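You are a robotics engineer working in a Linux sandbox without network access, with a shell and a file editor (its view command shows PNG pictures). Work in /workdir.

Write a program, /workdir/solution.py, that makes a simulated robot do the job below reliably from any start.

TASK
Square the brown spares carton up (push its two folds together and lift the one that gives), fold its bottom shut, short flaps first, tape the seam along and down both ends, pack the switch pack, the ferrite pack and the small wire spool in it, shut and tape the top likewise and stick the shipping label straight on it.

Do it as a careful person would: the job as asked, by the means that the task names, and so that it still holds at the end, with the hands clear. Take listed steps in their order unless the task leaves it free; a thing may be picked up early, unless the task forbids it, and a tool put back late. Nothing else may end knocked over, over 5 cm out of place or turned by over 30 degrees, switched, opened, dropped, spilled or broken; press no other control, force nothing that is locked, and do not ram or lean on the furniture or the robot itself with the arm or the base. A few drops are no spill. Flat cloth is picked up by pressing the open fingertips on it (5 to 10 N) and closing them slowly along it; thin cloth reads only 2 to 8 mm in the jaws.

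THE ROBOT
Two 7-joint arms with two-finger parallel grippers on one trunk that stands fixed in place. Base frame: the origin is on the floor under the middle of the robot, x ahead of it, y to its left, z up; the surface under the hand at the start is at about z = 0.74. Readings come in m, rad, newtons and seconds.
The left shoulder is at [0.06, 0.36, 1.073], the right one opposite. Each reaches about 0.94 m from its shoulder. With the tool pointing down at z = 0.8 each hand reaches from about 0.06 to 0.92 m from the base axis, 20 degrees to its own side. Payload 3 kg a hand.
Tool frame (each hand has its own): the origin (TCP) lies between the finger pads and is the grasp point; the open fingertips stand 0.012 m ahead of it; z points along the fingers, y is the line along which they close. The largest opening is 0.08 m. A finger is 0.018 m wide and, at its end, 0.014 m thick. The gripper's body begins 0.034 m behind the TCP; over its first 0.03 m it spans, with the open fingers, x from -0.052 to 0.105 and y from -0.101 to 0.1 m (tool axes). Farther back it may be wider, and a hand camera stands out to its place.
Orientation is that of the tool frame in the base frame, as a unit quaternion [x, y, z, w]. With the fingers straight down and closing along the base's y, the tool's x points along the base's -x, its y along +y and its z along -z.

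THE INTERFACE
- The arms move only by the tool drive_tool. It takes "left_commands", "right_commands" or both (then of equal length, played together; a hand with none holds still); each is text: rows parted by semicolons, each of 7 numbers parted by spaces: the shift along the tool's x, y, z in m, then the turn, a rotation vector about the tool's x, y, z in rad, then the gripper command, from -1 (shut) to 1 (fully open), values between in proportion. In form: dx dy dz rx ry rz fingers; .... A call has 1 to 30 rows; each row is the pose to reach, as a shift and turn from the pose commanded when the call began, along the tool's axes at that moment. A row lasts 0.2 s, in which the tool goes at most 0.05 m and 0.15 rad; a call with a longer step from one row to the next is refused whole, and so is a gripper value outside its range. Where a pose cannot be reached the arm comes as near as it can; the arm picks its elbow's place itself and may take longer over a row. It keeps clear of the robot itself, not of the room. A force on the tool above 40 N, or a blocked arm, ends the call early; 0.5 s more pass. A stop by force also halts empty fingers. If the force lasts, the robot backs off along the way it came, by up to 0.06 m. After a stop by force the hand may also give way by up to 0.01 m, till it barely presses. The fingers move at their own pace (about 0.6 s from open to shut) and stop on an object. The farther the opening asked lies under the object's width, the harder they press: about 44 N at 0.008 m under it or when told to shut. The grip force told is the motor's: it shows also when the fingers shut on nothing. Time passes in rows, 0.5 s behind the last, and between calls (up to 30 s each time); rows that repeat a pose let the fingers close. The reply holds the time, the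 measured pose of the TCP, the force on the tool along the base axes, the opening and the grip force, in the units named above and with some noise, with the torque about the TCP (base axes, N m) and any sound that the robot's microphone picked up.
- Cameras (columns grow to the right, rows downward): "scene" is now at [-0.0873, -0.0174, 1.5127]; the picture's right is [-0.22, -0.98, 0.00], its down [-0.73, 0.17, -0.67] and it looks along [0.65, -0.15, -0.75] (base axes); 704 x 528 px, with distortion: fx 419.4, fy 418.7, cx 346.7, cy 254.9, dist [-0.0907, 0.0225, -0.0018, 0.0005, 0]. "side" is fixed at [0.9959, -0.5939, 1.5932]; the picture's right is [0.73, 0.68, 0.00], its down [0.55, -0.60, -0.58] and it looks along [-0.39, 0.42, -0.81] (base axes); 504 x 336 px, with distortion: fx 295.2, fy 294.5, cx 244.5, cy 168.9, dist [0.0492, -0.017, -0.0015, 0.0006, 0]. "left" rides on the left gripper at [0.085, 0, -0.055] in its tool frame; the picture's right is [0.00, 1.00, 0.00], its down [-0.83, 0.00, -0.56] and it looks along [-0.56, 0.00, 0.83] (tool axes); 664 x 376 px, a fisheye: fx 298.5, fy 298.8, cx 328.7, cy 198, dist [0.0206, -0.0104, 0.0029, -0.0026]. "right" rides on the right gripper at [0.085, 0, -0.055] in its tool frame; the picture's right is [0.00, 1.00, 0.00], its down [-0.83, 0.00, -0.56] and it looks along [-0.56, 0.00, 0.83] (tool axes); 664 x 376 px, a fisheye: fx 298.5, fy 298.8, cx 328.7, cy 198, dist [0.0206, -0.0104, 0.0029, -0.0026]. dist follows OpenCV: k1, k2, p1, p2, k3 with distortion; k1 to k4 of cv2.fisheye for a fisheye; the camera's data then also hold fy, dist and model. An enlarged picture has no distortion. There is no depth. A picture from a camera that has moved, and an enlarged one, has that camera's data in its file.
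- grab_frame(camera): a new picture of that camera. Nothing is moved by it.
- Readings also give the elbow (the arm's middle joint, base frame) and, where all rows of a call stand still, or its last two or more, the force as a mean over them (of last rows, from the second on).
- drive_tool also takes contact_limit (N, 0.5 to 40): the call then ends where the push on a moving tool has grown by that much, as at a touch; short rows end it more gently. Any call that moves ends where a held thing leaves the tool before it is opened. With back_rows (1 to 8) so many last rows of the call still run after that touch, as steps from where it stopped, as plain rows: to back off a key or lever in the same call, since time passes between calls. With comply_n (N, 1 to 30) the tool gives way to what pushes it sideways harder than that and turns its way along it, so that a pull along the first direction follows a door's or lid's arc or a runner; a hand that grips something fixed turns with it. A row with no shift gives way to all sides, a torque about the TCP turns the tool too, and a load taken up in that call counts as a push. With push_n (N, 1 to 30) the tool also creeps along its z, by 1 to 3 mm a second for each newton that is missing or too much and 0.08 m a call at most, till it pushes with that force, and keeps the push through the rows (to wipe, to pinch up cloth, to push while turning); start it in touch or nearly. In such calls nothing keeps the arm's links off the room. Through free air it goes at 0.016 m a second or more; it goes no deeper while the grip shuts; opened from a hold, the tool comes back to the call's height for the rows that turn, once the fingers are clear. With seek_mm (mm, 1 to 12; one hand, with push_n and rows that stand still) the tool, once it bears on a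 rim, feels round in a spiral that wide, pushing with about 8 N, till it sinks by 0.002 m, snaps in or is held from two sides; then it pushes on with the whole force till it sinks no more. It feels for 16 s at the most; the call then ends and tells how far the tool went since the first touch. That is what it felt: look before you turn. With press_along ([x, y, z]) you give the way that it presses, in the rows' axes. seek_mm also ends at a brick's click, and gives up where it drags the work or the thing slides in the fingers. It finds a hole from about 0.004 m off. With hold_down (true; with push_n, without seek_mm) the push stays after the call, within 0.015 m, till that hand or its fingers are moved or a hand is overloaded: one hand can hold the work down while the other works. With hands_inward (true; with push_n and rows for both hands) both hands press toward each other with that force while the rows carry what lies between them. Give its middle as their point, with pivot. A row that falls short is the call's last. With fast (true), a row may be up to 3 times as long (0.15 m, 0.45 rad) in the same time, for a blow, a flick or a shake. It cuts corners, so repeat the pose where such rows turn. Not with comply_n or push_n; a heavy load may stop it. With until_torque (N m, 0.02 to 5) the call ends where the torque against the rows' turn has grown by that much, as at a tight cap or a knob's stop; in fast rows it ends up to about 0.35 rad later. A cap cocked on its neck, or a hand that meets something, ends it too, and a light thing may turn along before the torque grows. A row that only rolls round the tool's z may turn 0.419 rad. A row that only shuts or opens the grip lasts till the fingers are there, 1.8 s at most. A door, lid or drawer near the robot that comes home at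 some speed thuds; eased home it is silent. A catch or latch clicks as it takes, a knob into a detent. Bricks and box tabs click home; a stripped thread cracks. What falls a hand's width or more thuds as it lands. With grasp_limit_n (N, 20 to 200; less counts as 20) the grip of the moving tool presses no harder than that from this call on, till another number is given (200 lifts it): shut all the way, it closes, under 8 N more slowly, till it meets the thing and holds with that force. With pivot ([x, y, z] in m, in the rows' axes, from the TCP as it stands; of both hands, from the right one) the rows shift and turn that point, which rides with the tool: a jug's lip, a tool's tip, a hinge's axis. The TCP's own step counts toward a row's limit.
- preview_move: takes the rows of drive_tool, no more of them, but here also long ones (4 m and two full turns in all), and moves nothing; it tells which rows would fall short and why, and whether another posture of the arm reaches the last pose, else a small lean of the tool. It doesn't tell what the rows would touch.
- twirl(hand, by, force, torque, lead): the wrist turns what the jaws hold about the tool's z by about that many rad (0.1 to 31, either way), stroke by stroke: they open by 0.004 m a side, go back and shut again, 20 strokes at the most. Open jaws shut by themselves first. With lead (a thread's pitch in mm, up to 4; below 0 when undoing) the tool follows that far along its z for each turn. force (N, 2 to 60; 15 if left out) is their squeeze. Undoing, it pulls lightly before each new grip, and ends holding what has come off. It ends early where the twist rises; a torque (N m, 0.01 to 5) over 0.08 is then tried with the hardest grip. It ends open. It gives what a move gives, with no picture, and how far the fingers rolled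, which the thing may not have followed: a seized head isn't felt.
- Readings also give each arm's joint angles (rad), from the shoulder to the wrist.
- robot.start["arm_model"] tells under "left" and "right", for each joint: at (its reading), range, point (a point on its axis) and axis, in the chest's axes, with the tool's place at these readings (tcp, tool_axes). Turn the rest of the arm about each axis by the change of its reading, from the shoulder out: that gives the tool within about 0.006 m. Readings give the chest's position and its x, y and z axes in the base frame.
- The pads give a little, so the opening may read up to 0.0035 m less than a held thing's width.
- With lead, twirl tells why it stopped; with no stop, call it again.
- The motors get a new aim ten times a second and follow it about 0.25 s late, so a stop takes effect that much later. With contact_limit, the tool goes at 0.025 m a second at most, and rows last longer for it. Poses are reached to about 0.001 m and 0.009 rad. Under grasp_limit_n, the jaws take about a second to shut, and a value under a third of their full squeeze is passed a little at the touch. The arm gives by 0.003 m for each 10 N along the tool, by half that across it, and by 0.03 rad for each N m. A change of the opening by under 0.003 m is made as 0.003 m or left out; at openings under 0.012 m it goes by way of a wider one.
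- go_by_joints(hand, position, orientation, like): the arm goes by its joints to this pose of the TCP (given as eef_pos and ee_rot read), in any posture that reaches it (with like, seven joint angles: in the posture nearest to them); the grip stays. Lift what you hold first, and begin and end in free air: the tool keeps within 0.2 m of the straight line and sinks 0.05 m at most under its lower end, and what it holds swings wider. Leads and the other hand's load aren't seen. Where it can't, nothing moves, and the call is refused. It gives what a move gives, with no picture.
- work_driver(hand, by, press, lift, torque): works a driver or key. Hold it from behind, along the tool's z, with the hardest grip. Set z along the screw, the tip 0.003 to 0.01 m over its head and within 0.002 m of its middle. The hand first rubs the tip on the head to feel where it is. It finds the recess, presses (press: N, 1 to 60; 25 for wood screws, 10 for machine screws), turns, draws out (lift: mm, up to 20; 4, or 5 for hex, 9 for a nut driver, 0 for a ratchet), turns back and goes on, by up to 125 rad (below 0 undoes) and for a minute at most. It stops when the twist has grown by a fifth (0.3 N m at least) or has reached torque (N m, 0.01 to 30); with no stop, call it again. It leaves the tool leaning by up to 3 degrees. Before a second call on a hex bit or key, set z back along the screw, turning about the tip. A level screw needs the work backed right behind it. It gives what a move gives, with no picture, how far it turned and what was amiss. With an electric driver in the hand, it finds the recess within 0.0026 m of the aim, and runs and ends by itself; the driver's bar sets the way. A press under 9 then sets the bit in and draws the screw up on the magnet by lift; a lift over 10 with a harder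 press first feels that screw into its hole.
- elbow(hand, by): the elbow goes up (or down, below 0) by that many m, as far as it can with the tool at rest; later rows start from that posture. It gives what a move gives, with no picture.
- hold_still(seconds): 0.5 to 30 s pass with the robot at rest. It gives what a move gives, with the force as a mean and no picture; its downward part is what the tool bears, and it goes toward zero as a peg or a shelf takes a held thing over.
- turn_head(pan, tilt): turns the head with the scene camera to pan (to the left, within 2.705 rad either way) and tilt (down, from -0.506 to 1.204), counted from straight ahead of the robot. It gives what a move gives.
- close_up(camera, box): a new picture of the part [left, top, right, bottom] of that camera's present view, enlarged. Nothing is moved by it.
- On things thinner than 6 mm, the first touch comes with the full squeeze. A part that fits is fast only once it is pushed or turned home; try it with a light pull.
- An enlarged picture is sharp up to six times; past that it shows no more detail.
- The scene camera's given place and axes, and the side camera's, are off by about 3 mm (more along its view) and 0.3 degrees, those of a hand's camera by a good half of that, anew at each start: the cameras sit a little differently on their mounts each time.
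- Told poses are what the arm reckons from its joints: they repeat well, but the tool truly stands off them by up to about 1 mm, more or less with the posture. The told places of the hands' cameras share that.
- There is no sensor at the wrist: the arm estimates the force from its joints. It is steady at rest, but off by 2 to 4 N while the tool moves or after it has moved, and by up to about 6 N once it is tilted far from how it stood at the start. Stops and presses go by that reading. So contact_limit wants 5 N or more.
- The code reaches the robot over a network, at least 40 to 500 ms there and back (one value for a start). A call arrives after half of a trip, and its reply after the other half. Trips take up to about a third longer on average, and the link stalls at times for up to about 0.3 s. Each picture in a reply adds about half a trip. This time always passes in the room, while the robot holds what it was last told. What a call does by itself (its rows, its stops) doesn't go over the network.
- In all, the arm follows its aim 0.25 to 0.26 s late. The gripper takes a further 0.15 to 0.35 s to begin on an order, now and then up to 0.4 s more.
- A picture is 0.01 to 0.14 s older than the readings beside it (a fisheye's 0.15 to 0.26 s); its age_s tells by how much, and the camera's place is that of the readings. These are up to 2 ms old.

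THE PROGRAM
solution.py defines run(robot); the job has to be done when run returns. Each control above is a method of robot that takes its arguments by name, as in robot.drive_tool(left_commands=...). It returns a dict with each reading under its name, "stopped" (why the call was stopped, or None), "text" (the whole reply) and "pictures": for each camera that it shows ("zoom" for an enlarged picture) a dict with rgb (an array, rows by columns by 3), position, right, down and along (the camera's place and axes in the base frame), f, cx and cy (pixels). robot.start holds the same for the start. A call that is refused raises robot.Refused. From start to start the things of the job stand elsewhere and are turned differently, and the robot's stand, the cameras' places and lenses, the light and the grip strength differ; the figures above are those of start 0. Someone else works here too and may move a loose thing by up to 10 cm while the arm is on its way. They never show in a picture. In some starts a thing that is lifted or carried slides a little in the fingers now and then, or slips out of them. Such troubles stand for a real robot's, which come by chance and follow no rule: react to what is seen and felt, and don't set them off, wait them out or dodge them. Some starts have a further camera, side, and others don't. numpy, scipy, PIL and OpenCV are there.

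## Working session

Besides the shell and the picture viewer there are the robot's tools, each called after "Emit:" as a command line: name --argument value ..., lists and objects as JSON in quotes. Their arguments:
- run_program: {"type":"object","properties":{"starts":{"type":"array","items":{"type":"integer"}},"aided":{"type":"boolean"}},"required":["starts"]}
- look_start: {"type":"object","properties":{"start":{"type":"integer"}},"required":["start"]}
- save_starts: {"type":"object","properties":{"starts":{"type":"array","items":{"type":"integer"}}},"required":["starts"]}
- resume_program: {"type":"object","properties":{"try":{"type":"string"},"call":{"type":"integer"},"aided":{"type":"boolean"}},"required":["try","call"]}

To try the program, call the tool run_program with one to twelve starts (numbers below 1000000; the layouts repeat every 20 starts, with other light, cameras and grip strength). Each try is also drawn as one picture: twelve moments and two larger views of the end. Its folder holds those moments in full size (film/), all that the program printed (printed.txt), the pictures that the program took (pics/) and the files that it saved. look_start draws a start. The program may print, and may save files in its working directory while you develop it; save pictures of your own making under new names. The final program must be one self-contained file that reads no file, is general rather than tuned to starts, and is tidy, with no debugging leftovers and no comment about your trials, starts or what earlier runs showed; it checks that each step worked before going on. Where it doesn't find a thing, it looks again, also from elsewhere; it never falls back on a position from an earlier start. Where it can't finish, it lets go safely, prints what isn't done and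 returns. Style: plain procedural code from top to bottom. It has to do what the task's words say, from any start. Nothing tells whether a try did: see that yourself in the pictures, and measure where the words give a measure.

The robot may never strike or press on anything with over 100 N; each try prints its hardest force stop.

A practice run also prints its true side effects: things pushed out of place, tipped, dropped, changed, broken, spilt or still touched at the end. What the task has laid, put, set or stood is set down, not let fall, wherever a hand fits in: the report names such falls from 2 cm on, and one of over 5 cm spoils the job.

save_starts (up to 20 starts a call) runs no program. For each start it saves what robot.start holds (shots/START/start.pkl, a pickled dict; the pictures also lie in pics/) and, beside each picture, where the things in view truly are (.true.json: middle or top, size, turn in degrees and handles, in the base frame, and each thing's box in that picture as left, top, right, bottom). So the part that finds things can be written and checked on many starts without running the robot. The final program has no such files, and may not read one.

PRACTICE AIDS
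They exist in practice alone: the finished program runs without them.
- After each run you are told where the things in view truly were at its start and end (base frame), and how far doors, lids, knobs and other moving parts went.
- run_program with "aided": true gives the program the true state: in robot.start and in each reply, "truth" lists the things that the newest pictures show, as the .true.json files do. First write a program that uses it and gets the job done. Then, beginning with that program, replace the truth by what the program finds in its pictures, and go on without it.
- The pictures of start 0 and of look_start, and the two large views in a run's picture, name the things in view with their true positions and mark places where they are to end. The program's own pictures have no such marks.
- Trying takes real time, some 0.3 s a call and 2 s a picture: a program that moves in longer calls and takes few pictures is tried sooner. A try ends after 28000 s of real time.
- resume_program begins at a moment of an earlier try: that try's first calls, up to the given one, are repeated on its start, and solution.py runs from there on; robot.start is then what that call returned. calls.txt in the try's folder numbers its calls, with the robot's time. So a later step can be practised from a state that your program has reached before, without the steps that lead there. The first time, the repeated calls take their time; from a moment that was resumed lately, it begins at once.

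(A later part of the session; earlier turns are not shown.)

Emit:
resume_program --try "074_start51" --call 102 --aided true

```text
start 51: the program ran to its end; ended at 206 s after 5 calls; force stops 0; side effects: spares carton back bottom is still touched; spares carton front bottom is still touched; picture: runs/076_start51/film.png
truly, at the start (base frame, m): brown spares carton middle [0.528, -0.167, 0.742], turned -94.0 degrees; switch pack middle [0.397, 0.037, 0.757], turned 50.0 degrees; brown spares carton inside top [0.489, -0.164, 0.818], turned -94.0 degrees; ferrite pack middle [0.52, 0.053, 0.756], turned 156.0 degrees; small wire spool middle [0.491, 0.179, 0.756], turned 55.0 degrees; shipping label middle [0.639, 0.168, 0.815], turned -82.0 degrees; label feeder middle [0.671, 0.172, 0.777], turned -82.0 degrees; brown spares carton back wall middle [0.517, -0.316, 0.751], turned to 178.0 degrees (shut 90.0, open 0.0); brown spares carton back top flap middle [0.601, -0.322, 0.751], turned to 0.0 degrees (shut 90.0, open 0.0); brown spares carton right wall middle [0.515, -0.351, 0.744], turned to 2.0 degrees (shut 90.0, open 0.0); brown spares carton right top flap middle [0.594, -0.357, 0.744], turned to -0.0 degrees (shut 90.0, open 0.0); brown spares carton back bottom flap middle [0.434, -0.31, 0.751], turned to 0.0 degrees (shut 90.0, open 0.0); brown spares carton right bottom flap middle [0.435, -0.345, 0.744], turned to -0.0 degrees (shut 90.0, open 0.0); brown spares carton front top flap middle [0.612, -0.173, 0.742], turned to 0.0 degrees (shut 90.0, open 0.0); brown spares carton left wall middle [0.531, -0.132, 0.748], turned to 2.0 degrees (shut 90.0, open 0.0); brown spares carton left top flap middle [0.61, -0.137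, 0.748], turned to 0.0 degrees (shut 90.0, open 0.0)
truly, at the end (base frame, m): brown spares carton middle [0.558, -0.304, 0.861], turned 19.0 degrees; switch pack middle [0.397, 0.037, 0.757], turned 50.0 degrees; brown spares carton inside top [0.534, -0.232, 0.901], turned 19.0 degrees; ferrite pack middle [0.52, 0.053, 0.756], turned 156.0 degrees; small wire spool middle [0.491, 0.179, 0.756], turned 55.0 degrees; shipping label middle [0.639, 0.168, 0.815], turned -82.0 degrees; brown spares carton left bottom flap middle [0.467, -0.256, 0.903], turned to 89.7 degrees (shut 90.0, open 0.0); brown spares carton front bottom flap middle [0.546, -0.268, 0.907], turned to 90.0 degrees (shut 90.0, open 0.0); brown spares carton back bottom flap middle [0.527, -0.193, 0.907], turned to 90.0 degrees (shut 90.0, open 0.0); brown spares carton left wall middle [0.431, -0.266, 0.861], turned to 87.4 degrees (shut 90.0, open 0.0); brown spares carton back wall middle [0.515, -0.157, 0.861], turned to 92.6 degrees (shut 90.0, open 0.0); brown spares carton right bottom flap middle [0.606, -0.205, 0.903], turned to 89.7 degrees (shut 90.0, open 0.0); red tape gun middle [0.575, -0.608, 0.769], turned -12.0 degrees; brown spares carton left top flap middle [0.43, -0.267, 0.782], turned to -1.3 degrees (shut 90.0, open 0.0); brown spares carton front top flap middle [0.558, -0.303, 0.778], turned to 2.5 degrees (shut 90.0, open 0.0); brown spares carton right wall middle [0.643, -0.195, 0.861], turned to 87.4 degrees (shut 90.0, open 0.0)
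truly, parts that move: brown spares carton back wall turns from 90 (shut) to 0 (open) degrees: 178 at the start, 45 to 178 on the way, 92.6 at the end; brown spares carton back top flap turns from 90 (shut) to 0 (open) degrees: 0 at the start, -0.8 to 4.6 on the way, 2.7 at the end; brown spares carton right wall turns from 90 (shut) to 0 (open) degrees: 2 at the start, 2 to 135 on the way, 87.4 at the end; brown spares carton right top flap turns from 90 (shut) to 0 (open) degrees: -0 at the start, -0 to 0.7 on the way, 0.7 at the end; brown spares carton back bottom flap turns from 90 (shut) to 0 (open) degrees: 0 at the start, -102.1 to 90.3 on the way, 90 at the end; brown spares carton right bottom flap turns from 90 (shut) to 0 (open) degrees: -0 at the start, -0 to 90 on the way, 89.7 at the end; brown spares carton front top flap turns from 90 (shut) to 0 (open) degrees: 0 at the start, -2.3 to 3 on the way, 2.5 at the end; brown spares carton left wall turns from 90 (shut) to 0 (open) degrees: 2 at the start, 2 to 135 on the way, 87.4 at the end
CRASH ValueError('cannot reshape array of size 2 into shape (3)')
```

```bash
cd /workdir; cat > sl.sh <<'E'
#!/bin/bash
# sl.sh run [from] [n] : short log
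grep -v "heard: rip'\]$\|heard: snap'\]$\|^  File\|^    [a-z~ ]\|^  ~\|^Trace\|^Trouble" /workdir/runs/$1/log.txt | sed -E 's/ L \[[^]]*\] \[[^]]*\] w[0-9.]+ R/ R/; s/ (bb|bt|bw|fb|ft|lb|lt|lw|rb|rt|rw)=-?[0-9]+//g; s/the commanded pose is now the measured one//; s/  +/ /g; s/\(the readings are from after the stop\)//' | tail -n +${2:-1} | head -${3:-80} | cut -c1-${4:-190}
E
chmod +x sl.sh; ./sl.sh 076_start51 1 120
```

```text
== lay_tape #102 t=197
)
ValueError: cannot reshape array of size 2 into shape (3)

#107 fail t=206 R [ 0.5388 -0.6128 0.8795] [-0.8 1.8 0.5] w0.0560 ([0.558, -0.304, 0.861], 19.0, 90)
```

```bash
cd /workdir; cat mk2.sh; wc -l dev/p1_motion.py dev/p2_vision.py dev/p3_job.py; cat dev/p2_vision.py
```

```text
#!/bin/bash
# mk2.sh exp.py ["python tail"]
cd /workdir; cat dev/p1_motion.py dev/p2_vision.py dev/p3_job.py dev/aided.py dev/dbg.py dev/$1 > solution.py
echo "$2" >> solution.py
python3 -c "import ast;ast.parse(open('solution.py').read())"
  397 dev/p1_motion.py
  351 dev/p2_vision.py
  815 dev/p3_job.py
 1563 total


# ---------------------------------------------------------------- seeing
#
# A thing is a set of slabs (a centre and three half edges each) that follow from its values: x, y, turn, and
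# for the carton its shear and flap angles. It is found by laying its outline on the colour edges in pictures.

BROWN, ORANGE, RED = vec(1, 0, -1), vec(0.7, -0.7, 0), vec(0.7, -1.4, 0.7)
BLUE, WHITE = vec(-1, 0, 1), vec(0.4, 0.4, 0.4)


def pixels(picture, points):
    """The columns and rows in which the points show; far outside for points out of view."""
    x, y, z = np.moveaxis((points - picture['position']) @ np.array([picture[k] for k in ('right', 'down', 'along')]).T, -1, 0)
    off = np.hypot(x, y) + 1e-9
    angle, k = np.arctan2(off, z), picture['dist']
    if picture['model'] == 'fisheye':
        scale = angle * np.polyval([*k[::-1], 1], angle ** 2) / off
        x, y, shown = x * scale, y * scale, angle < 1.08
    else:
        x, y, shown = x / z, y / z, angle < 1
        r2 = x * x + y * y
        scale = np.polyval([k[4], k[1], k[0], 1], r2)
        x, y = x * scale + 2 * k[2] * x * y + k[3] * (r2 + 2 * x * x), y * scale + k[2] * (r2 + 2 * y * y) + 2 * k[3] * x * y
    return np.float32(np.where(shown, [picture['cx'] + picture['f'] * x, picture['cy'] + picture['fy'] * y], -9999))


def picture_of(camera):
    """A new picture, with the logarithm of its colours."""
    picture = call('grab_frame', camera=camera)['pictures'][camera]
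    return dict(picture, name=camera, log=np.log(cv2.GaussianBlur(picture['rgb'].astype(np.float32), (0, 0), 0.7) + 8))


def pictures_of(*cameras):
    """New pictures whose colours are NaN where an arm is in the way."""
    pictures = [picture_of(camera) for camera in cameras]
    for picture in pictures:
        for hand in HANDS:
            centres, radii = arm_balls(hand, reading(hand, 'joint angles')[None])[0], BALLS[:, 4]
            if hand == picture['name']:
                (point, axes), half = pose_of(hand), reading(hand, 'width') / 2 + 0.007
                centres, radii = point + [axes @ vec(0, y, z) for y in (-half, half) for z in (0.003, -0.01, -0.023)], 0.012
            sizes = picture['f'] * radii / np.linalg.norm(centres - picture['position'], axis=1)
            for (column, row), size in zip(pixels(picture, centres).T, sizes):
                cv2.circle(picture['log'], (int(column), int(row)), int(size), [np.nan] * 3, -1)
    return pictures


def tint_at(picture, colour, points):
    """How strongly the picture shows the colour at the points; NaN where it does not show them."""
    return (cv2.remap(picture['log'], *pixels(picture, points), cv2.INTER_LINEAR, borderValue=[np.nan] * 3) * colour).sum(-1)


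def block(centre, size, turn=0):
    return [centre, *(rot(Z, turn) * size / 2).T]


def disc(centre, radius, height):
    return [block(centre, vec(2 * radius * 0.99, 2 * radius * 0.2, height), turn) for turn in np.arange(0, 180, 22.5)]


def on_table(slabs, values):
    slabs = np.array(slabs) @ rot(Z, values[2]).T
    slabs[:, 0] += (values[0], values[1], TABLE)
    return slabs


def carton_slabs(shear, upper, lower):
    """The carton about the middle of its walls; upper holds the angles of the near, far, left and right flap."""
    s, c = sincos(shear)
    slabs = []
    for (across, along, out, half), angle in zip([(-0.11 * X, 0.075 * vec(c, s, 0), vec(-s, c, 0), 0.042),
                                                  (0.11 * X, 0.075 * vec(c, s, 0), vec(s, -c, 0), 0.042),
                                                  (0.075 * vec(c, s, 0), 0.11 * X, Y, 0.0455),
                                                  (-0.075 * vec(c, s, 0), 0.11 * X, -Y, 0.0455)], upper):
        middle = across + SKIN * out
        slabs.append([middle, along, SKIN * out, half * Z])
        for end, (sf, cf) in ((Z, sincos(angle)), (-Z, sincos(lower))):
            tip = (cf * end - sf * out) * FLAP / 2
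            slabs.append([middle + half * end + tip, along * 0.985, SKIN * (cf * out + sf * end), tip])
    return np.array(slabs)


def lying_carton(values):
    s, c = sincos(values[3])
    slabs = carton_slabs(values[3], [0] * 4, 0) @ np.array([-Y, Z, -X])
    slabs[:, 0] += (0, -0.075 * c, 0.075 * s + 2 * SKIN)
    return on_table(slabs, values)


def standing_carton(values):
    slabs = carton_slabs(values[3], values[4:], 0 if box['rim'] == HIGH_RIM else 90)
    slabs[:, 0, 2] += box['rim'] - 0.0455
    return on_table(slabs, values)


def edge_marks(slabs):
    """Places along all edges: the slab's number, the edge's axis, and the shares of the slab's four vectors."""
    marks = []
    for number, axis in itertools.product(range(len(slabs)), range(3)):
        count = int(np.linalg.norm(slabs[number, 1 + axis]) / 0.004)
        for share, a, b in itertools.product((2 * np.arange(count) + 1) / max(count, 1) - 1, (-1, 1), (-1, 1)):
            marks.append((number, axis, 1, *np.roll((share, a, b), axis)))
    marks = np.array(marks)
    return marks[:, 0].astype(int), marks[:, 1].astype(int), marks[:, 2:]


def form_of(shape, parts, **facts):
    """A form in which a thing may lie. Its parts are pairs of slabs and a colour; each shows against the later ones."""
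    slabs, colours, ranks = zip(*[(slab, colour, rank) for rank, (part, colour) in enumerate(parts) for slab in part])
    marks = edge_marks(np.array(slabs))
    return dict(facts, shape=shape, marks=marks, colours=np.array(colours)[marks[0]], ranks=np.array(ranks))


def rigid(slabs, colour, **facts):
    return form_of(lambda values: on_table(slabs, values), [(slabs, colour)], **facts)


def pack_forms(colour, length, width, height):
    """A pack flat or on its side, showing by its top alone or as a whole."""
    return [rigid([block((size[2] - deep / 2) * Z, vec(*size[:2], deep))], colour, size=size)
            for size in (vec(length, width, height), vec(length, height, width)) for deep in (0.001, size[2])]


def gun_frame(values, roll, pitch, height):
    """The tape gun's origin and axes: x runs from the handle to the roller, z away from the side plate."""
    axes = rot(Z, values[2]) @ rot(Y, pitch + values[3] * (roll != 0)) @ rot(X, roll)
    return vec(*values[:2], TABLE + height) - axes @ ROLL, axes


def gun_form(*lie):
    """The gun, rolled about its handle; its values are the place of the tape roll, the turn and a further pitch."""
    def shape(values):
        origin, axes = gun_frame(values, *lie)
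        return np.array(red + tape + plate) @ axes.T + np.outer([1, 0, 0, 0], origin)

    red = [block(vec(-0.0875, -0.017, 0), vec(0.131, *size)) for size in ((0.022, 0.024), (0.012, 0.034))] + disc(ROLL, 0.036, 0.049)
    tape = disc(ROLL, 0.054, 0.048) + [block(vec(0.088, -0.054, 0), vec(0.12, 0.002, 0.048), -9.5)]
    plate = [[vec(0.0125, -0.003, -0.028), vec(0.0525, -0.004, 0), 0.031 * Y, 0.001 * Z],
             [vec(0.1, -0.028, -0.028), vec(0.045, -0.026, 0), vec(0.008, 0.015, 0), 0.001 * Z]]
    return form_of(shape, [(red, RED), (tape, BROWN), (plate, 0 * WHITE)], lie=lie)


ROLL, ROLLER = vec(0.037, 0.009, 0), vec(0.1425, -0.051, -0.001)  # in the gun's own axes
LYING, STANDING = (form_of(shape, [(carton_slabs(90, [0] * 4, 0), BROWN)]) for shape in (lying_carton, standing_carton))
FORMS = {'switch pack': pack_forms(WHITE, 0.1, 0.052, 0.034),
         'ferrite pack': pack_forms(BLUE, 0.09, 0.05, 0.032),
         'small wire spool': [rigid(disc(0.031 * Z, 0.027, 0.002), WHITE, size=vec(0.054, 0.054, 0.032)),
                              rigid(np.array(disc(0.027 * Y, 0.023, 0.028)) @ rot(X, 90).T, RED, size=vec(0.054, 0.032, 0.054))],
         'shipping label': [rigid([block(0.075 * Z, vec(0.1, 0.07, 0.001))], WHITE / 2.5)],
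         'stuck label': [rigid([block((LOW_RIM + SKIN) * Z, vec(0.1, 0.07, 0.001))], BLUE)],
         'tape gun': [gun_form(0, 0, 0.029), gun_form(180, -6, 0.032), gun_form(90, -6.8, 0.056), gun_form(-90, -21, 0.054)]}
FLAT_GUN = FORMS['tape gun'][0]


def marked(slabs, marks):
    return np.einsum('ij,ijk->ik', marks[2], slabs[marks[0]])


def rank_seen(form, slabs, eye, points):
    """Which part the line of sight through each point meets first; infinity where it meets none."""
    inverse = np.linalg.inv(slabs[:, 1:])
    origin, ray = (eye - slabs[:, :1]) @ inverse, (points - eye) @ inverse + 1e-12
    a, b = (-1 - origin) / ray, (1 - origin) / ray
    entry = np.minimum(a, b).max(2)
    met = entry < np.maximum(a, b).min(2)
    return np.where(met.any(0), form['ranks'][np.where(met, entry, np.inf).argmin(0)], np.inf)


def outline(form, slabs, eye):
    """The marks that lie on a part's outline as seen from the eye: their numbers, places and outward normals."""
    marks = form['marks']
    points = marked(slabs, marks)
    normals = np.cross(slabs[marks[0], 1 + marks[1]], points - eye)
    normals /= np.linalg.norm(normals, axis=1, keepdims=True) + 1e-12
    sides = sum((rank_seen(form, slabs, eye, points + step * normals) <= form['ranks'][marks[0]]) * -np.sign(step)
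                for step in (-0.005, -0.0008, 0.0008, 0.007))
    chosen = np.flatnonzero((abs(sides) == 2) & form['colours'].any(1))
    return chosen, points[chosen], normals[chosen] * np.sign(sides[chosen, None])


def search(form, pictures, guess, span, turns):
    """The values at which the outline matches best, within span of the guess and at the given turns."""
    step, best = max(0.008, span / 25), (-np.inf, guess)
    shifts = np.array([(x, y, 0) for x, y in itertools.product(np.arange(-span, span + 1e-6, step), repeat=2)])
    for turn in turns:
        values, score = guess + turn * np.eye(len(guess))[2], 0
        for picture in pictures:
            chosen, points, normals = (a[::1 + len(a) // 60] for a in outline(form, form['shape'](values), picture['position']))
            inner, outer = (tint_at(picture, form['colours'][chosen], points + side * 0.8 * step * normals + shifts[:, None])
                            for side in (-1, 1))
            score = score + np.nan_to_num(np.interp(inner - outer, [-0.1, 0.3, 1.3, 1.7], [-0.1, 0.3, 0.3, 0.1]), nan=0.05).mean(1)
        if score.max() > best[0]:
            best = score.max(), values + np.r_[shifts[score.argmax(), :2], np.zeros(len(guess) - 2)]
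    return best[1]


def fit(form, pictures, guess, spread):
    """Refines the values and the cameras' small offsets; also gives the share of the outline that is matched."""
    shape, marks, count = form['shape'], form['marks'], len(guess)
    doubt = np.r_[spread, np.repeat([0.008 if p['name'] == 'scene' else 0.0018 for p in pictures], 3)]
    state_of_fit = np.zeros(len(doubt))
    for span in (0.02, 0.014, 0.009, 0.006, 0.004, 0.004):
        values, offsets = guess + (state_of_fit * doubt)[:count], (state_of_fit * doubt)[count:].reshape(-1, 3)
        slabs, rows, misses, shown = shape(values), [], [], 0
        slopes = np.stack([marked(shape(values + 0.01 * d) - slabs, marks) * 100 for d in np.diag(spread)], 1)
        for number, (picture, offset) in enumerate(zip(pictures, offsets)):
            chosen, points, normals = outline(form, slabs, picture['position'])
            if not len(chosen):
                continue
            steps, colour = np.linspace(-span, span, 41), form['colours'][chosen, None]
            across = (points + offset)[:, None] + steps[:, None] * normals[:, None]
            width = max(span / 6, 0.003 if picture['name'] == 'scene' else 0.001) * normals[:, None]
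            drop = tint_at(picture, colour, across - width) - tint_at(picture, colour, across + width)
            shown += np.isfinite(drop[:, 20]).sum()
            drop = np.nan_to_num(drop)
            peak = (np.minimum(drop, 0.35) + 0.2 * drop - 0.1 * (steps / span) ** 2).argmax(1)
            good = (drop[np.arange(len(peak)), peak] > 0.15) & (abs(peak - 20) < 20)
            row = np.zeros((len(peak), len(doubt)))
            row[:, :count] = np.einsum('ijk,ik->ij', slopes[chosen], normals)
            row[:, count + 3 * number:count + 3 * number + 3] = normals * doubt[count + 3 * number]
            rows.append(row[good])
            misses.append(steps[peak[good]])
        if not rows:
            return guess, 0.0
        rows, misses, change = np.vstack(rows), np.concatenate(misses), 0 * state_of_fit
        for tolerance in span * vec(1, 0.5, 0.3, 0.25, 0.25):
            weighted = rows.T / (1 + ((misses - rows @ change) / tolerance) ** 2) ** 2 / 0.003 ** 2
            change = np.linalg.solve(weighted @ rows + np.eye(len(doubt)), weighted @ misses - state_of_fit)
        state_of_fit = state_of_fit + change
    return guess + (state_of_fit * doubt)[:count], (abs(misses - rows @ change) < 0.002).sum() / max(shown, 20)


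def look_for(choices, spread, cameras, span, turns, enough):
    """Fits each pair of a form and a guess, the likeliest first, and searches around them if none fits well enough."""
    state['pictures'] = pictures = pictures_of(*cameras)
    fits = [(*fit(form, pictures, guess, spread[:len(guess)]), form) for form, guess in choices]
    for form, guess in choices:
        if max(match for _, match, _ in fits) < enough:
            fits.append((*fit(form, pictures, search(form, pictures, guess, span, turns), spread[:len(guess)]), form))
    fits.sort(key=lambda result: result[1] + 0.1 * (result[2] is choices[0][0]))
    trace(pictures, fits)
    return fits[-1]


def face(point):
    ahead = point - vec(-0.1, 0, 1.5)
    call('turn_head', pan=float(np.arctan2(ahead[1], ahead[0])), tilt=float(np.arctan2(-ahead[2], np.hypot(*ahead[:2]))))


def find(name, choices, span, turns):
    """Looks for a thing from the head, then with the hands out of the way, then also from a hand over its place."""
    guess = choices[0][1]
    hand = 'left' if guess[1] > -0.15 else 'right'
    for cameras, least in ((['scene'], 0.8), (['scene'], 0.7), (['scene', hand], 0.55)):
        if hand in cameras:
            bring({hand: [(vec(np.clip(guess[0], 0.4, 0.55), guess[1], 1.1), lean(SIDE[hand] * Y))]}, {hand: 1})
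        values, match, form = look_for(choices, vec(0.02, 0.02, 10, 8, 8, 8, 8, 8), cameras, span, turns, 0.88)
        if match > least:
            room[name], lies[name] = values, form
            return
        clear_away(*HANDS)
        face(vec(*guess[:2], TABLE))
    raise RuntimeError('the %s was not found' % name)


def see_near(name, hand):
    """Looks at a thing from the hand over it; gives how far it lies from where it was thought to."""
    choices = [(form, room[name]) for form in sorted(FORMS[name], key=lambda form: form is not lies[name])]
    values, match, form = look_for(choices, vec(0.02, 0.02, 10), [hand], 0.11, range(-45, 46, 9), 0.66)
    check(match > 0.58, 'the %s is not where it was' % name)
    shift = np.linalg.norm((values - room[name])[:2])
    room[name], lies[name] = values, form
    return shift


def box_values():
    return vec(*box['foot'][:2], bearing(box['axes'][:, 0]), box['shear'], *box['flaps'])


def put_box(values):
    box.update(foot=vec(*values[:2], TABLE), axes=rot(Z, values[2]), shear=values[3])


def see_lying(*shears, from_above=True):
    """Looks at the flat or opened carton; gives how far it lies from where it was thought to."""
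    if from_above:
        bring({hand: [lookout(hand, 0, 0.17 * SIDE[hand] - 0.075, 0.26)] for hand in HANDS}, dict.fromkeys(HANDS, 1))
    before = box['foot']
    values, match, _ = look_for([(LYING, np.r_[box_values()[:3], shear]) for shear in shears],
                                vec(0.02, 0.02, 5, max(shears) / 4), HANDS + ('scene',), 0.14, range(-30, 31, 6), 0.75)
    check(match > 0.5, 'the carton was not seen lying')
    put_box(values)
    return np.linalg.norm(box['foot'] - before)


def see_standing(hands=HANDS, doubt=(3, 10, 10, 10, 10), others=(), **expected):
    """Looks down on the standing carton from its sides and from the head; others are further ways its flaps may stand."""
    box.update(expected)
    if hands:
        bring({hand: [lookout(hand, 0, 0.12 * SIDE[hand], box['rim'] + 0.19)] for hand in hands}, dict.fromkeys(hands, 1))
    choices = [(STANDING, np.r_[box_values()[:4], flaps]) for flaps in (box['flaps'], *others)]
    values, match, _ = look_for(choices, vec(0.02, 0.02, 5, *doubt), (hands or HANDS) + ('scene',), 0.14, range(-30, 31, 10), 0.65)
    check(match > 0.5, 'the carton was not seen standing')
    put_box(values)
    box['flaps'] = values[4:]


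def tape_is_whole():
    """Looks in from both ends at the seam and the end walls; all along, the tape shows redder than the card beside it."""
    def views(end):
        return {hand: [placed((vec(0.13 * end * SIDE[hand], 0.03 * SIDE[hand], box['rim'] + 0.07), lean(end * SIDE[hand] * X, 10)))]
                for hand in HANDS}

    end, = easiest(views, [(-1,), (1,)])
    bring(views(end), dict.fromkeys(HANDS, 1))
    see_standing((), (3, 2, 2, 4, 4), flaps=[90] * 4)
    across = np.outer([-0.04, -0.012, 0.012, 0.04], box['axes'][:, 1] + box['axes'][:, 0] / np.tan(np.radians(box['shear'])))
    path = [(u, SKIN) for u in np.arange(-0.1, 0.11, 0.02)] + [(HALF_LENGTH + SKIN, -down) for down in (0.012, 0.028, 0.047)]
    tints = np.array([tint_at(picture, ORANGE, np.array([on_box(end * SIDE[hand] * u, 0, box['rim'] + z) + across for u, z in path]))
                      for hand, picture in zip(HANDS, state['pictures'])]) @ vec(-0.5, 0.5, 0.5, -0.5)
    note('tape %s' % ' / '.join(' '.join('%.0f' % (100 * v) for v in row) for row in tints), False)
    return not (np.r_[np.fmax(abs(tints[0, :11]), abs(tints[1, 10::-1])), tints[:, 11:13].ravel()] < 0.03).any()


def see_inside(name):
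    """Where along the carton the latest pictures show the thing's colour in it, if they do."""
    colour, level, least = {'switch pack': (BLUE, -0.3, 60), 'ferrite pack': (BLUE, 0.3, 40), 'small wire spool': (RED, 0.3, 4)}[name]
    grid = np.stack(np.meshgrid(np.arange(-0.1, 0.101, 0.004), np.arange(-0.064, 0.065, 0.004), [0.04]), -1)[:, :, 0]
    shown = np.zeros(grid.shape[:2], bool)
    for picture in state['pictures']:
        eye = (picture['position'] - box['foot']) @ box['axes']
        at_rim = grid + (eye - grid) * (LOW_RIM - 0.04) / (eye[2] - 0.04)
        shown |= (tint_at(picture, colour, grid @ box['axes'].T + box['foot']) > level) & (abs(at_rim[..., :2]) < (0.104, 0.07)).all(-1)
    note('inside %s %d' % (name, shown.sum()), False)
    return grid[shown, 0].mean() if shown.sum() >= least else None


def see_handle():
    """The depth of the gun's handle in the jaws and its tilt, from how wide it shows in the hand's camera."""
    picture, (point, axes) = picture_of('right'), pose_of('right')
    eye = (picture['position'] - point) @ axes
    middles, steps = np.array([(x, 0, -0.022) for x in np.arange(0.014, 0.07, 0.002)]), np.arange(0, 0.05, 0.0001)[:, None]
    middles = middles[tint_at(picture, WHITE / 1.2, middles[:, None] @ axes.T + point)[:, 0] > np.log(40)]
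    if len(middles) < 20:  # the handle has swung against the camera and darkens its picture
        return -0.008, 13.5
    spans = sum(np.cumprod(tint_at(picture, RED, (middles[:, None] + steps * way) @ axes.T + point) > 0.2, 1).sum(1) * 0.0001
                for way in (Y, -Y))
    check(spans.min() > 0.01, 'the tape gun does not sit in the jaws')
    slope, depth = np.polyfit(*(eye + (middles - eye) * 0.022 / spans[:, None]).T[::2], 1)
    return depth + 0.0125, -np.degrees(np.arctan(slope))
```

```bash
cd /workdir; cat dev/p1_motion.py
```

```text
"""Sets up, tapes, packs, closes and labels the brown spares carton with two arms."""
import itertools

import cv2
import numpy as np
from scipy.optimize import least_squares
from scipy.spatial.transform import Rotation

X, Y, Z = np.eye(3)
HANDS = ('left', 'right')
SIDE = {'left': 1, 'right': -1}
OTHER = {'left': 'right', 'right': 'left'}
TABLE = 0.74

# The carton, from hinge to hinge; its rim stands high while it rests on its top flaps.
HALF_LENGTH, HALF_WIDTH, FLAP, SKIN = 0.1117, 0.0767, 0.075, 0.00175
HIGH_RIM, LOW_RIM, TALL = 0.167, 0.091, 0.169

state = {}  # the robot, its last reply, and what each hand was last told
room = {}   # where the things of the job were last seen
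lies = {}   # and in which of their forms they lay
box = {}    # the carton's foot point, axes (x along the seam) and rim height


# ---------------------------------------------------------------- geometry

def vec(*values):
    return np.array(values, float)


def unit(v):
    return np.asarray(v, float) / np.linalg.norm(v)


def rot(axis, degrees):
    return Rotation.from_rotvec(unit(axis) * np.radians(degrees)).as_matrix()


def sincos(degrees):
    return np.sin(np.radians(degrees)), np.cos(np.radians(degrees))


def bearing(v):
    return np.degrees(np.arctan2(v[1], v[0]))


def wrap(angle, period=360):
    return (angle + period / 2) % period - period / 2


def tool(fingers, closing):
    z = unit(fingers)
    y = unit(closing - z * (closing @ z))
    return np.stack([np.cross(y, z), y, z], 1)


def lean(camera_side, degrees=0, toward=None):
    """Fingers down with the camera on the given side; the wrist then leans toward a level direction."""
    toward = camera_side if toward is None else toward
    return rot(np.cross(Z, toward), degrees) @ tool(-Z, np.cross(-Z, camera_side))


def turn_between(a, b):
    return cv2.Rodrigues(a.T @ b)[0].ravel()


def mix(a, b, share):
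    return a[0] + (b[0] - a[0]) * share, a[1] @ cv2.Rodrigues(turn_between(a[1], b[1]) * share)[0]


def shifted(pose, by):
    return pose[0] + by, pose[1]


def up(pose, by):
    return shifted(pose, by * Z)


def back(pose, by):
    return shifted(pose, -by * pose[1][:, 2])


def on_box(*point):
    return box['foot'] + box['axes'] @ vec(*point)


def placed(pose):
    return on_box(*pose[0]), box['axes'] @ pose[1]


# ---------------------------------------------------------------- moving the hands

def check(holds, trouble):
    if not holds:
        raise RuntimeError(trouble)


def call(name, **arguments):
    try:
        reply = getattr(state['robot'], name)(**arguments)
    except state['robot'].Refused as refusal:
        raise RuntimeError('a move was refused (%s)' % refusal)
    if 'left_eef_pos' in reply:
        state['reply'] = reply
    return reply


def reading(hand, name):
    return np.array(state['reply'][hand + '_' + name])


def pose_of(hand):
    return reading(hand, 'eef_pos'), Rotation.from_quat(reading(hand, 'ee_rot')).as_matrix()


def force(hand):
    return reading(hand, 'ft_force')


def aim(hand):
    return state['aim'][hand]


def play(paths, grips=None, slack=0.008, **options):
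    """Drives the hands through their poses, one row a pose."""
    state['grip'].update(grips or {})
    count = max(len(path) for path in paths.values())
    for first in range(0, count, 30):
        commands, ends = {}, {}
        for hand, path in paths.items():
            rows = (path + path[-1:] * count)[first:min(count, first + 30)]
            origin, axes = aim(hand)
            commands[hand + '_commands'] = ';'.join(
                ' '.join('%.5f' % v for v in [*axes.T @ (p - origin), *turn_between(axes, r), state['grip'][hand]])
                for p, r in rows)
            ends[hand] = rows[-1]
        reply = call('drive_tool', **commands, **options)
        state['aim'].update(ends)
        state['heard'] += ''.join(line for line in reply['text'].split('\n') if 'heard' in line)
        missed = max(np.linalg.norm(aim(hand)[0] - pose_of(hand)[0]) for hand in paths)
        if reply['stopped'] or ('out of reach' in reply['text'] and missed > slack):
            state['aim'].update({hand: pose_of(hand) for hand in HANDS})
            if reply['stopped'] and 'contact_limit' in options and 'left the tool' not in reply['stopped']:
                return reply
            raise RuntimeError('a move ended early (%s)' % (reply['stopped'] or 'out of reach'))
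    for hand in paths:
        (point, axes), free = pose_of(hand), np.linalg.norm(force(hand)) < 5.5
        if free and np.linalg.norm(turn_between(aim(hand)[1], axes)) > 0.03:
            state['aim'][hand] = point, axes
        elif 'push_n' in options or (free and np.linalg.norm(aim(hand)[0] - point) > 0.0025):
            state['aim'][hand] = point, aim(hand)[1]
    return reply


def legs(goals, step, turn):
    """The hands' ways with equally many poses each, and the number of steps that each leg takes."""
    count = max(len(way) for way in goals.values())
    ways = {hand: way + way[-1:] * (count - len(way)) for hand, way in goals.items()}
    steps = [max(max(np.linalg.norm(way[i + 1][0] - way[i][0]) / step,
                     np.linalg.norm(turn_between(way[i][1], way[i + 1][1])) / turn, 1e-6) for way in ways.values())
             for i in range(count - 1)]
    return ways, np.array(steps)


def go(goals, grips=None, step=0.045, **options):
    """Moves the hands together through their lists of poses, easing in and out."""
    ways, steps = legs({hand: [aim(hand)] + way for hand, way in goals.items()}, step, 0.14 * min(1, step / 0.02) ** 0.5)
    ends = np.r_[0, np.cumsum(steps)]
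    pace = [0.5] + [1.0] * max(0, int(np.ceil(ends[-1] - 1.2))) + [0.5, 0.2]
    marks = np.cumsum(pace) / sum(pace) * ends[-1]
    leg = np.clip(np.searchsorted(ends, marks) - 1, 0, len(steps) - 1)
    return play({hand: [mix(way[i], way[i + 1], (mark - ends[i]) / steps[i]) for i, mark in zip(leg, marks)]
                 for hand, way in ways.items()}, grips, **options)


def move(hand, *poses, grip=None, **options):
    return go({hand: list(poses)}, None if grip is None else {hand: grip}, **options)


def set_grips(grips, **options):
    return play({hand: [aim(hand)] * 2 for hand in grips}, grips, **options)


def downward(hand):
    return [float(v) for v in aim(hand)[1].T @ -Z]


def bear_down(hand, newtons):
    """The hand presses down where it is, and keeps pressing till it is next moved."""
    play({hand: [aim(hand)] * 8}, push_n=newtons, press_along=downward(hand), hold_down=True)


def come_to(hand, pose):
    """Goes the last bit of the way to a thing gently; nothing may be met on it."""
    move(hand, pose, contact_limit=12)
    check(np.linalg.norm(pose_of(hand)[0] - pose[0]) < 0.005, 'the %s hand has met something' % hand)


def take_hold(hand, name, least, most, newtons=200):
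    set_grips({hand: -1}, grasp_limit_n=newtons)
    check(least < reading(hand, 'width') < most, 'the %s is not in the jaws' % name)
    state['held'] = {hand: (name, aim(hand))}


def release(hand, opening):
    state['held'].pop(hand, None)
    set_grips({hand: opening})


# ---------------------------------------------------------------- choosing the arms' postures

# Each link's length, offset and twist (modified Denavit-Hartenberg), and its shape as rods with a radius.
LINKS = [(0, 0.333, 0), (0, 0, -1), (0, 0.316, 1), (0.0825, 0, 1), (-0.0825, 0.384, -1), (0, 0, 1), (0.088, 0, 1)]
SENSE = {'left': vec(-1, 1, -1, -1, -1, -1, -1), 'right': vec(1, 1, 1, -1, 1, -1, 1)}
RODS = [(0, (0, 0, -.2), (0, 0, -.05), .075), (1, (0, 0, -.06), (0, 0, .06), .075),
        (2, (0, 0, -.22), (0, 0, -.07), .06), (3, (0, 0, -.06), (0, 0, .06), .06), (4, (0, 0, -.31), (0, 0, -.21), .06),
        (4, (0, .08, -.2), (0, .08, -.06), .028), (4, (0, .04, 0), (0, .08, 0), .048), (5, (0, 0, -.03), (0, 0, .012), .048),
        (6, (0, 0, -.04), (0, 0, .07), .044), (7, (0, -.08, -.07), (0, .08, -.07), .028),
        (7, (-.036, 0, -.068), (.094, 0, -.07), .018)]
BALLS = np.array([(link, *p, radius) for link, a, b, radius in RODS
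                  for p in np.linspace(a, b, 2 + int(np.linalg.norm(np.subtract(a, b)) / 0.04))])


def link_frames(hand, angles):
    """The frames of the seven links and of the tool, for each row of joint angles."""
    angles = angles * SENSE[hand] + vec(0, 0, 0, 0, 0, np.pi, -SIDE[hand] * np.pi / 4)
    frame, frames = np.eye(4), []
    frame[:3, 3] = 0.06, 0.36 * SIDE[hand], 0.74
    for (length, offset, twist), angle in zip(LINKS, angles.T):
        c, s, level = np.cos(angle), np.sin(angle), 1 - abs(twist)
        link = np.zeros((len(angle), 4, 4))
        link[:, 0, 0], link[:, 0, 1], link[:, 1, 0], link[:, 1, 1] = c, -s, s * level, c * level
        link[:, 2, 0], link[:, 2, 1] = s * twist, c * twist
        link[:, :3, 2], link[:, :, 3] = (0, -twist, level), (length, -offset * twist, offset * level, 1)
        frame = frame @ link
        frames.append(frame)
    flange = np.eye(4)
    flange[:3, :3], flange[2, 3] = rot(Z, -135 * SIDE[hand]), 0.207
    return np.stack(frames + [frame @ flange], 1)


def reach(hand, angles, pose, rounds):
    """Takes each posture to the pose by the least joint motion, as the arm does; also gives the miss."""
    for _ in range(rounds):
        frames = link_frames(hand, angles)
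        tcp = frames[:, 7, :3, 3]
        miss = np.c_[pose[0] - tcp, Rotation.from_matrix(pose[1] @ frames[:, 7, :3, :3].transpose(0, 2, 1)).as_rotvec()]
        axes = frames[:, :7, :3, 2] * SENSE[hand][:, None]
        gain = np.concatenate([np.cross(axes, tcp[:, None] - frames[:, :7, :3, 3]), axes], 2)
        change = (gain @ np.linalg.solve(gain.transpose(0, 2, 1) @ gain + 1e-4 * np.eye(6), miss[..., None]))[..., 0]
        angles = angles + change * np.minimum(1, 0.4 / (abs(change).max(1, keepdims=True) + 1e-9))
    return angles, np.linalg.norm(miss[:, :3], axis=1)


def arm_balls(hand, angles):
    frames = link_frames(hand, angles)[:, BALLS[:, 0].astype(int)]
    return (frames[..., :3, :3] @ BALLS[:, 1:4, None])[..., 0] + frames[..., :3, 3]


def room_gap(points):
    """How far the points lie from the things on the table, the carton and the instruction board."""
    local = (points - box['foot']) @ box['axes']
    carton = np.linalg.norm(np.maximum(abs(local) - vec(0.12, 0.12, box['top']), 0), axis=-1)
    board = (room['back'] - points[..., 0]) * 0.94 + (points[..., 2] - TABLE) * 0.34
    return np.minimum(np.minimum(points[..., 2] - TABLE - 0.05, carton), np.maximum(board, points[..., 2] - TABLE - 0.27))


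def lack(value, wanted):
    return (np.maximum(0, wanted - value) / wanted) ** 2


def follow(hand, angles, way):
    """Follows the way from each posture; gives the postures on it and a cost for all that gets tight."""
    limits = state['limits']
    trail, cost = [], np.zeros((5, len(angles)))
    for pose in way:
        before = angles
        angles, miss = reach(hand, angles, pose, 3)
        margin = np.minimum(angles - limits[:, 0], limits[:, 1] - angles).min(1)
        links = abs(BALLS[:, 0] - 3.5) < 2
        gap = (room_gap(arm_balls(hand, angles)[:, links]) - BALLS[links, 4]).min(1)
        cost = np.maximum(cost, [lack(margin, 0.3) + 4 * lack(margin, 0.15), lack(gap, 0.04), lack(0.9 - abs(angles - before).max(1), 0.6),
                                 np.minimum(miss / 0.002, 10) ** 2, 0.3 * lack(angles[:, 5] + 0.5, 0.8) + lack(angles[:, 3] - 0.47, 0.5)])
        trail.append(angles)
    return np.array(trail), cost.sum(0)


def postures(hand, pose):
    """The arm's different postures that reach the pose."""
    seeds = np.array([(-0.8 * roll, 0.2, roll, 2.2, twist, 0.9, spin)
                      for roll in np.linspace(-1.8, 1.8, 10) for twist in (-1.3, 0, 1.3) for spin in (-2.6, -0.8, 1.0)])
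    angles, miss = reach(hand, seeds, pose, 25)
    limits, found = state['limits'], []
    angles[:, 6] = wrap(angles[:, 6] - limits[6].mean(), 2 * np.pi) + limits[6].mean()
    for q in angles[(miss < 0.001) & (np.minimum(angles - limits[:, 0], limits[:, 1] - angles).min(1) > 0.1)]:
        if all(abs(q - other).max() > 0.15 for other in found):
            found.append(q)
    return np.array(found).reshape(-1, 7)


def dense(goals):
    ways, steps = legs(goals, 0.05, 0.2)
    return {hand: way[:1] + [mix(a, b, share) for a, b, n in zip(way, way[1:], np.ceil(steps).astype(int))
                             for share in np.arange(1, n + 1) / n] for hand, way in ways.items()}


def aloft(pose):
    """The pose raised so that the whole hand clears the carton."""
    low = min((pose[1] @ vec(*p))[2] for p in [(0, 0, .012), (.11, 0, -.055), (-.052, 0, -.05), (0, .1, -.034), (0, -.1, -.034)])
    return up(pose, max(0, TABLE + max(box['top'], 0.1) + 0.02 - low - pose[0][2]))


def parked(hand, axes):
    return vec(0.45, 0.3 * SIDE[hand], 1.17), axes


def lookout(hand, *point):
    """A pose from which the hand's camera looks in on the carton, drawn toward the shoulder where that is far."""
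    point, axes = placed((vec(*point), lean(SIDE[hand] * Y)))
    away = point - vec(0.06, 0.36 * SIDE[hand], point[2])
    return point - unit(away) * max(0, np.linalg.norm(away) - 0.68), axes


def crossing(hand, start, goal, paired):
    """The way over the top; hands that go together turn while they are well apart."""
    start, goal = aloft(start), aloft(goal)
    apart = [shifted(pose, max(0, 0.17 - SIDE[hand] * (pose[0] - box['foot'])[1]) * SIDE[hand] * Y) for pose in (start, goal)]
    return [start] + (apart if paired else []) + [goal]


def plan(goals, alone=False):
    """The least cost of following the ways, and for each hand the posture to begin from (None: as it stands)."""
    work, options = dense(goals), {}
    for hand in HANDS:
        now = reading(hand, 'joint angles')[None]
        if hand not in goals:
            options[hand] = [(0, None, now)]
            continue
        entry, rest = work[hand][0], parked(hand, work[hand][0][1])
        options[hand] = []
        for angles, start in ((now, aim(hand)), (postures(hand, rest), rest)):
            if len(angles):
                lead = dense({hand: [start] + crossing(hand, start, entry, len(goals) > 1) + [entry]})[hand]
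                trail, cost = follow(hand, angles, lead + work[hand])
                cost += 0.02 * abs(trail[-1, :, 2]) + (0 if angles is now else 0.1)
                options[hand] += [(cost[i], None if angles is now else angles[i], trail[-len(work[hand]):, i])
                                  for i in np.argsort(cost)[:10]]
    balls = {hand: [arm_balls(hand, trail[::2]) for _, _, trail in options[hand]] for hand in HANDS}
    best = (np.inf, {})
    for (left, a), (right, b) in itertools.product(*(zip(options[hand], balls[hand]) for hand in HANDS)):
        if left[0] + right[0] < best[0]:
            gaps = np.linalg.norm(a[:, :, None] - b[:, None], axis=-1) - BALLS[:, 4] - BALLS[:, 4, None]
            cost = left[0] + right[0] + (0 if alone else 2 * lack(gaps.min(), 0.05))
            if cost < best[0]:
                best = cost, {'left': left[1], 'right': right[1]}
    return best


def easiest(goals_for, choices):
    """The first choice whose ways the arms follow with ease, or else the best of them."""
    costs = {}
    for choice in choices:
        costs[choice] = plan(goals_for(*choice))[0]
        if costs[choice] < 0.5:
            break
    return min(costs, key=costs.get)


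def by_joints(hand, pose, like):
    call('go_by_joints', hand=hand, position=[float(v) for v in pose[0]], like=[float(v) for v in like],
         orientation=[float(v) for v in Rotation.from_matrix(pose[1]).as_quat()])
    state['aim'][hand] = pose


def rise(hands):
    """Takes the hands straight up till they clear the carton, and on toward their own sides."""
    go({hand: [aloft(aim(hand)), mix(aloft(aim(hand)), parked(hand, aim(hand)[1]), 0.7)] for hand in hands}, slack=0.1)


def bring(goals, grips=None):
    """Brings the hands over the top to the first pose of their ways, in postures that suit the whole ways."""
    starts = plan(goals)[1]
    changed = [hand for hand in goals if starts[hand] is not None]
    if changed:
        rise(changed)
    for hand in changed:
        by_joints(hand, parked(hand, goals[hand][0][1]), starts[hand])
    go({hand: crossing(hand, aim(hand), way[0], len(goals) > 1) + way[:1] for hand, way in goals.items()}, grips, slack=0.03)


def clear_away(*hands):
    """Takes free hands up and out to their sides, where they hide and hinder nothing."""
    for hand in hands:
        aside = vec(0.4, 0.6 * SIDE[hand], 1.15), lean(-X)
        if np.linalg.norm(aim(hand)[0] - aside[0]) > 0.02:
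            rise([hand])
            by_joints(hand, aside, [-0.6, -0.45, 0.0, 2.32, 0.0, 1.27, -0.6])
```

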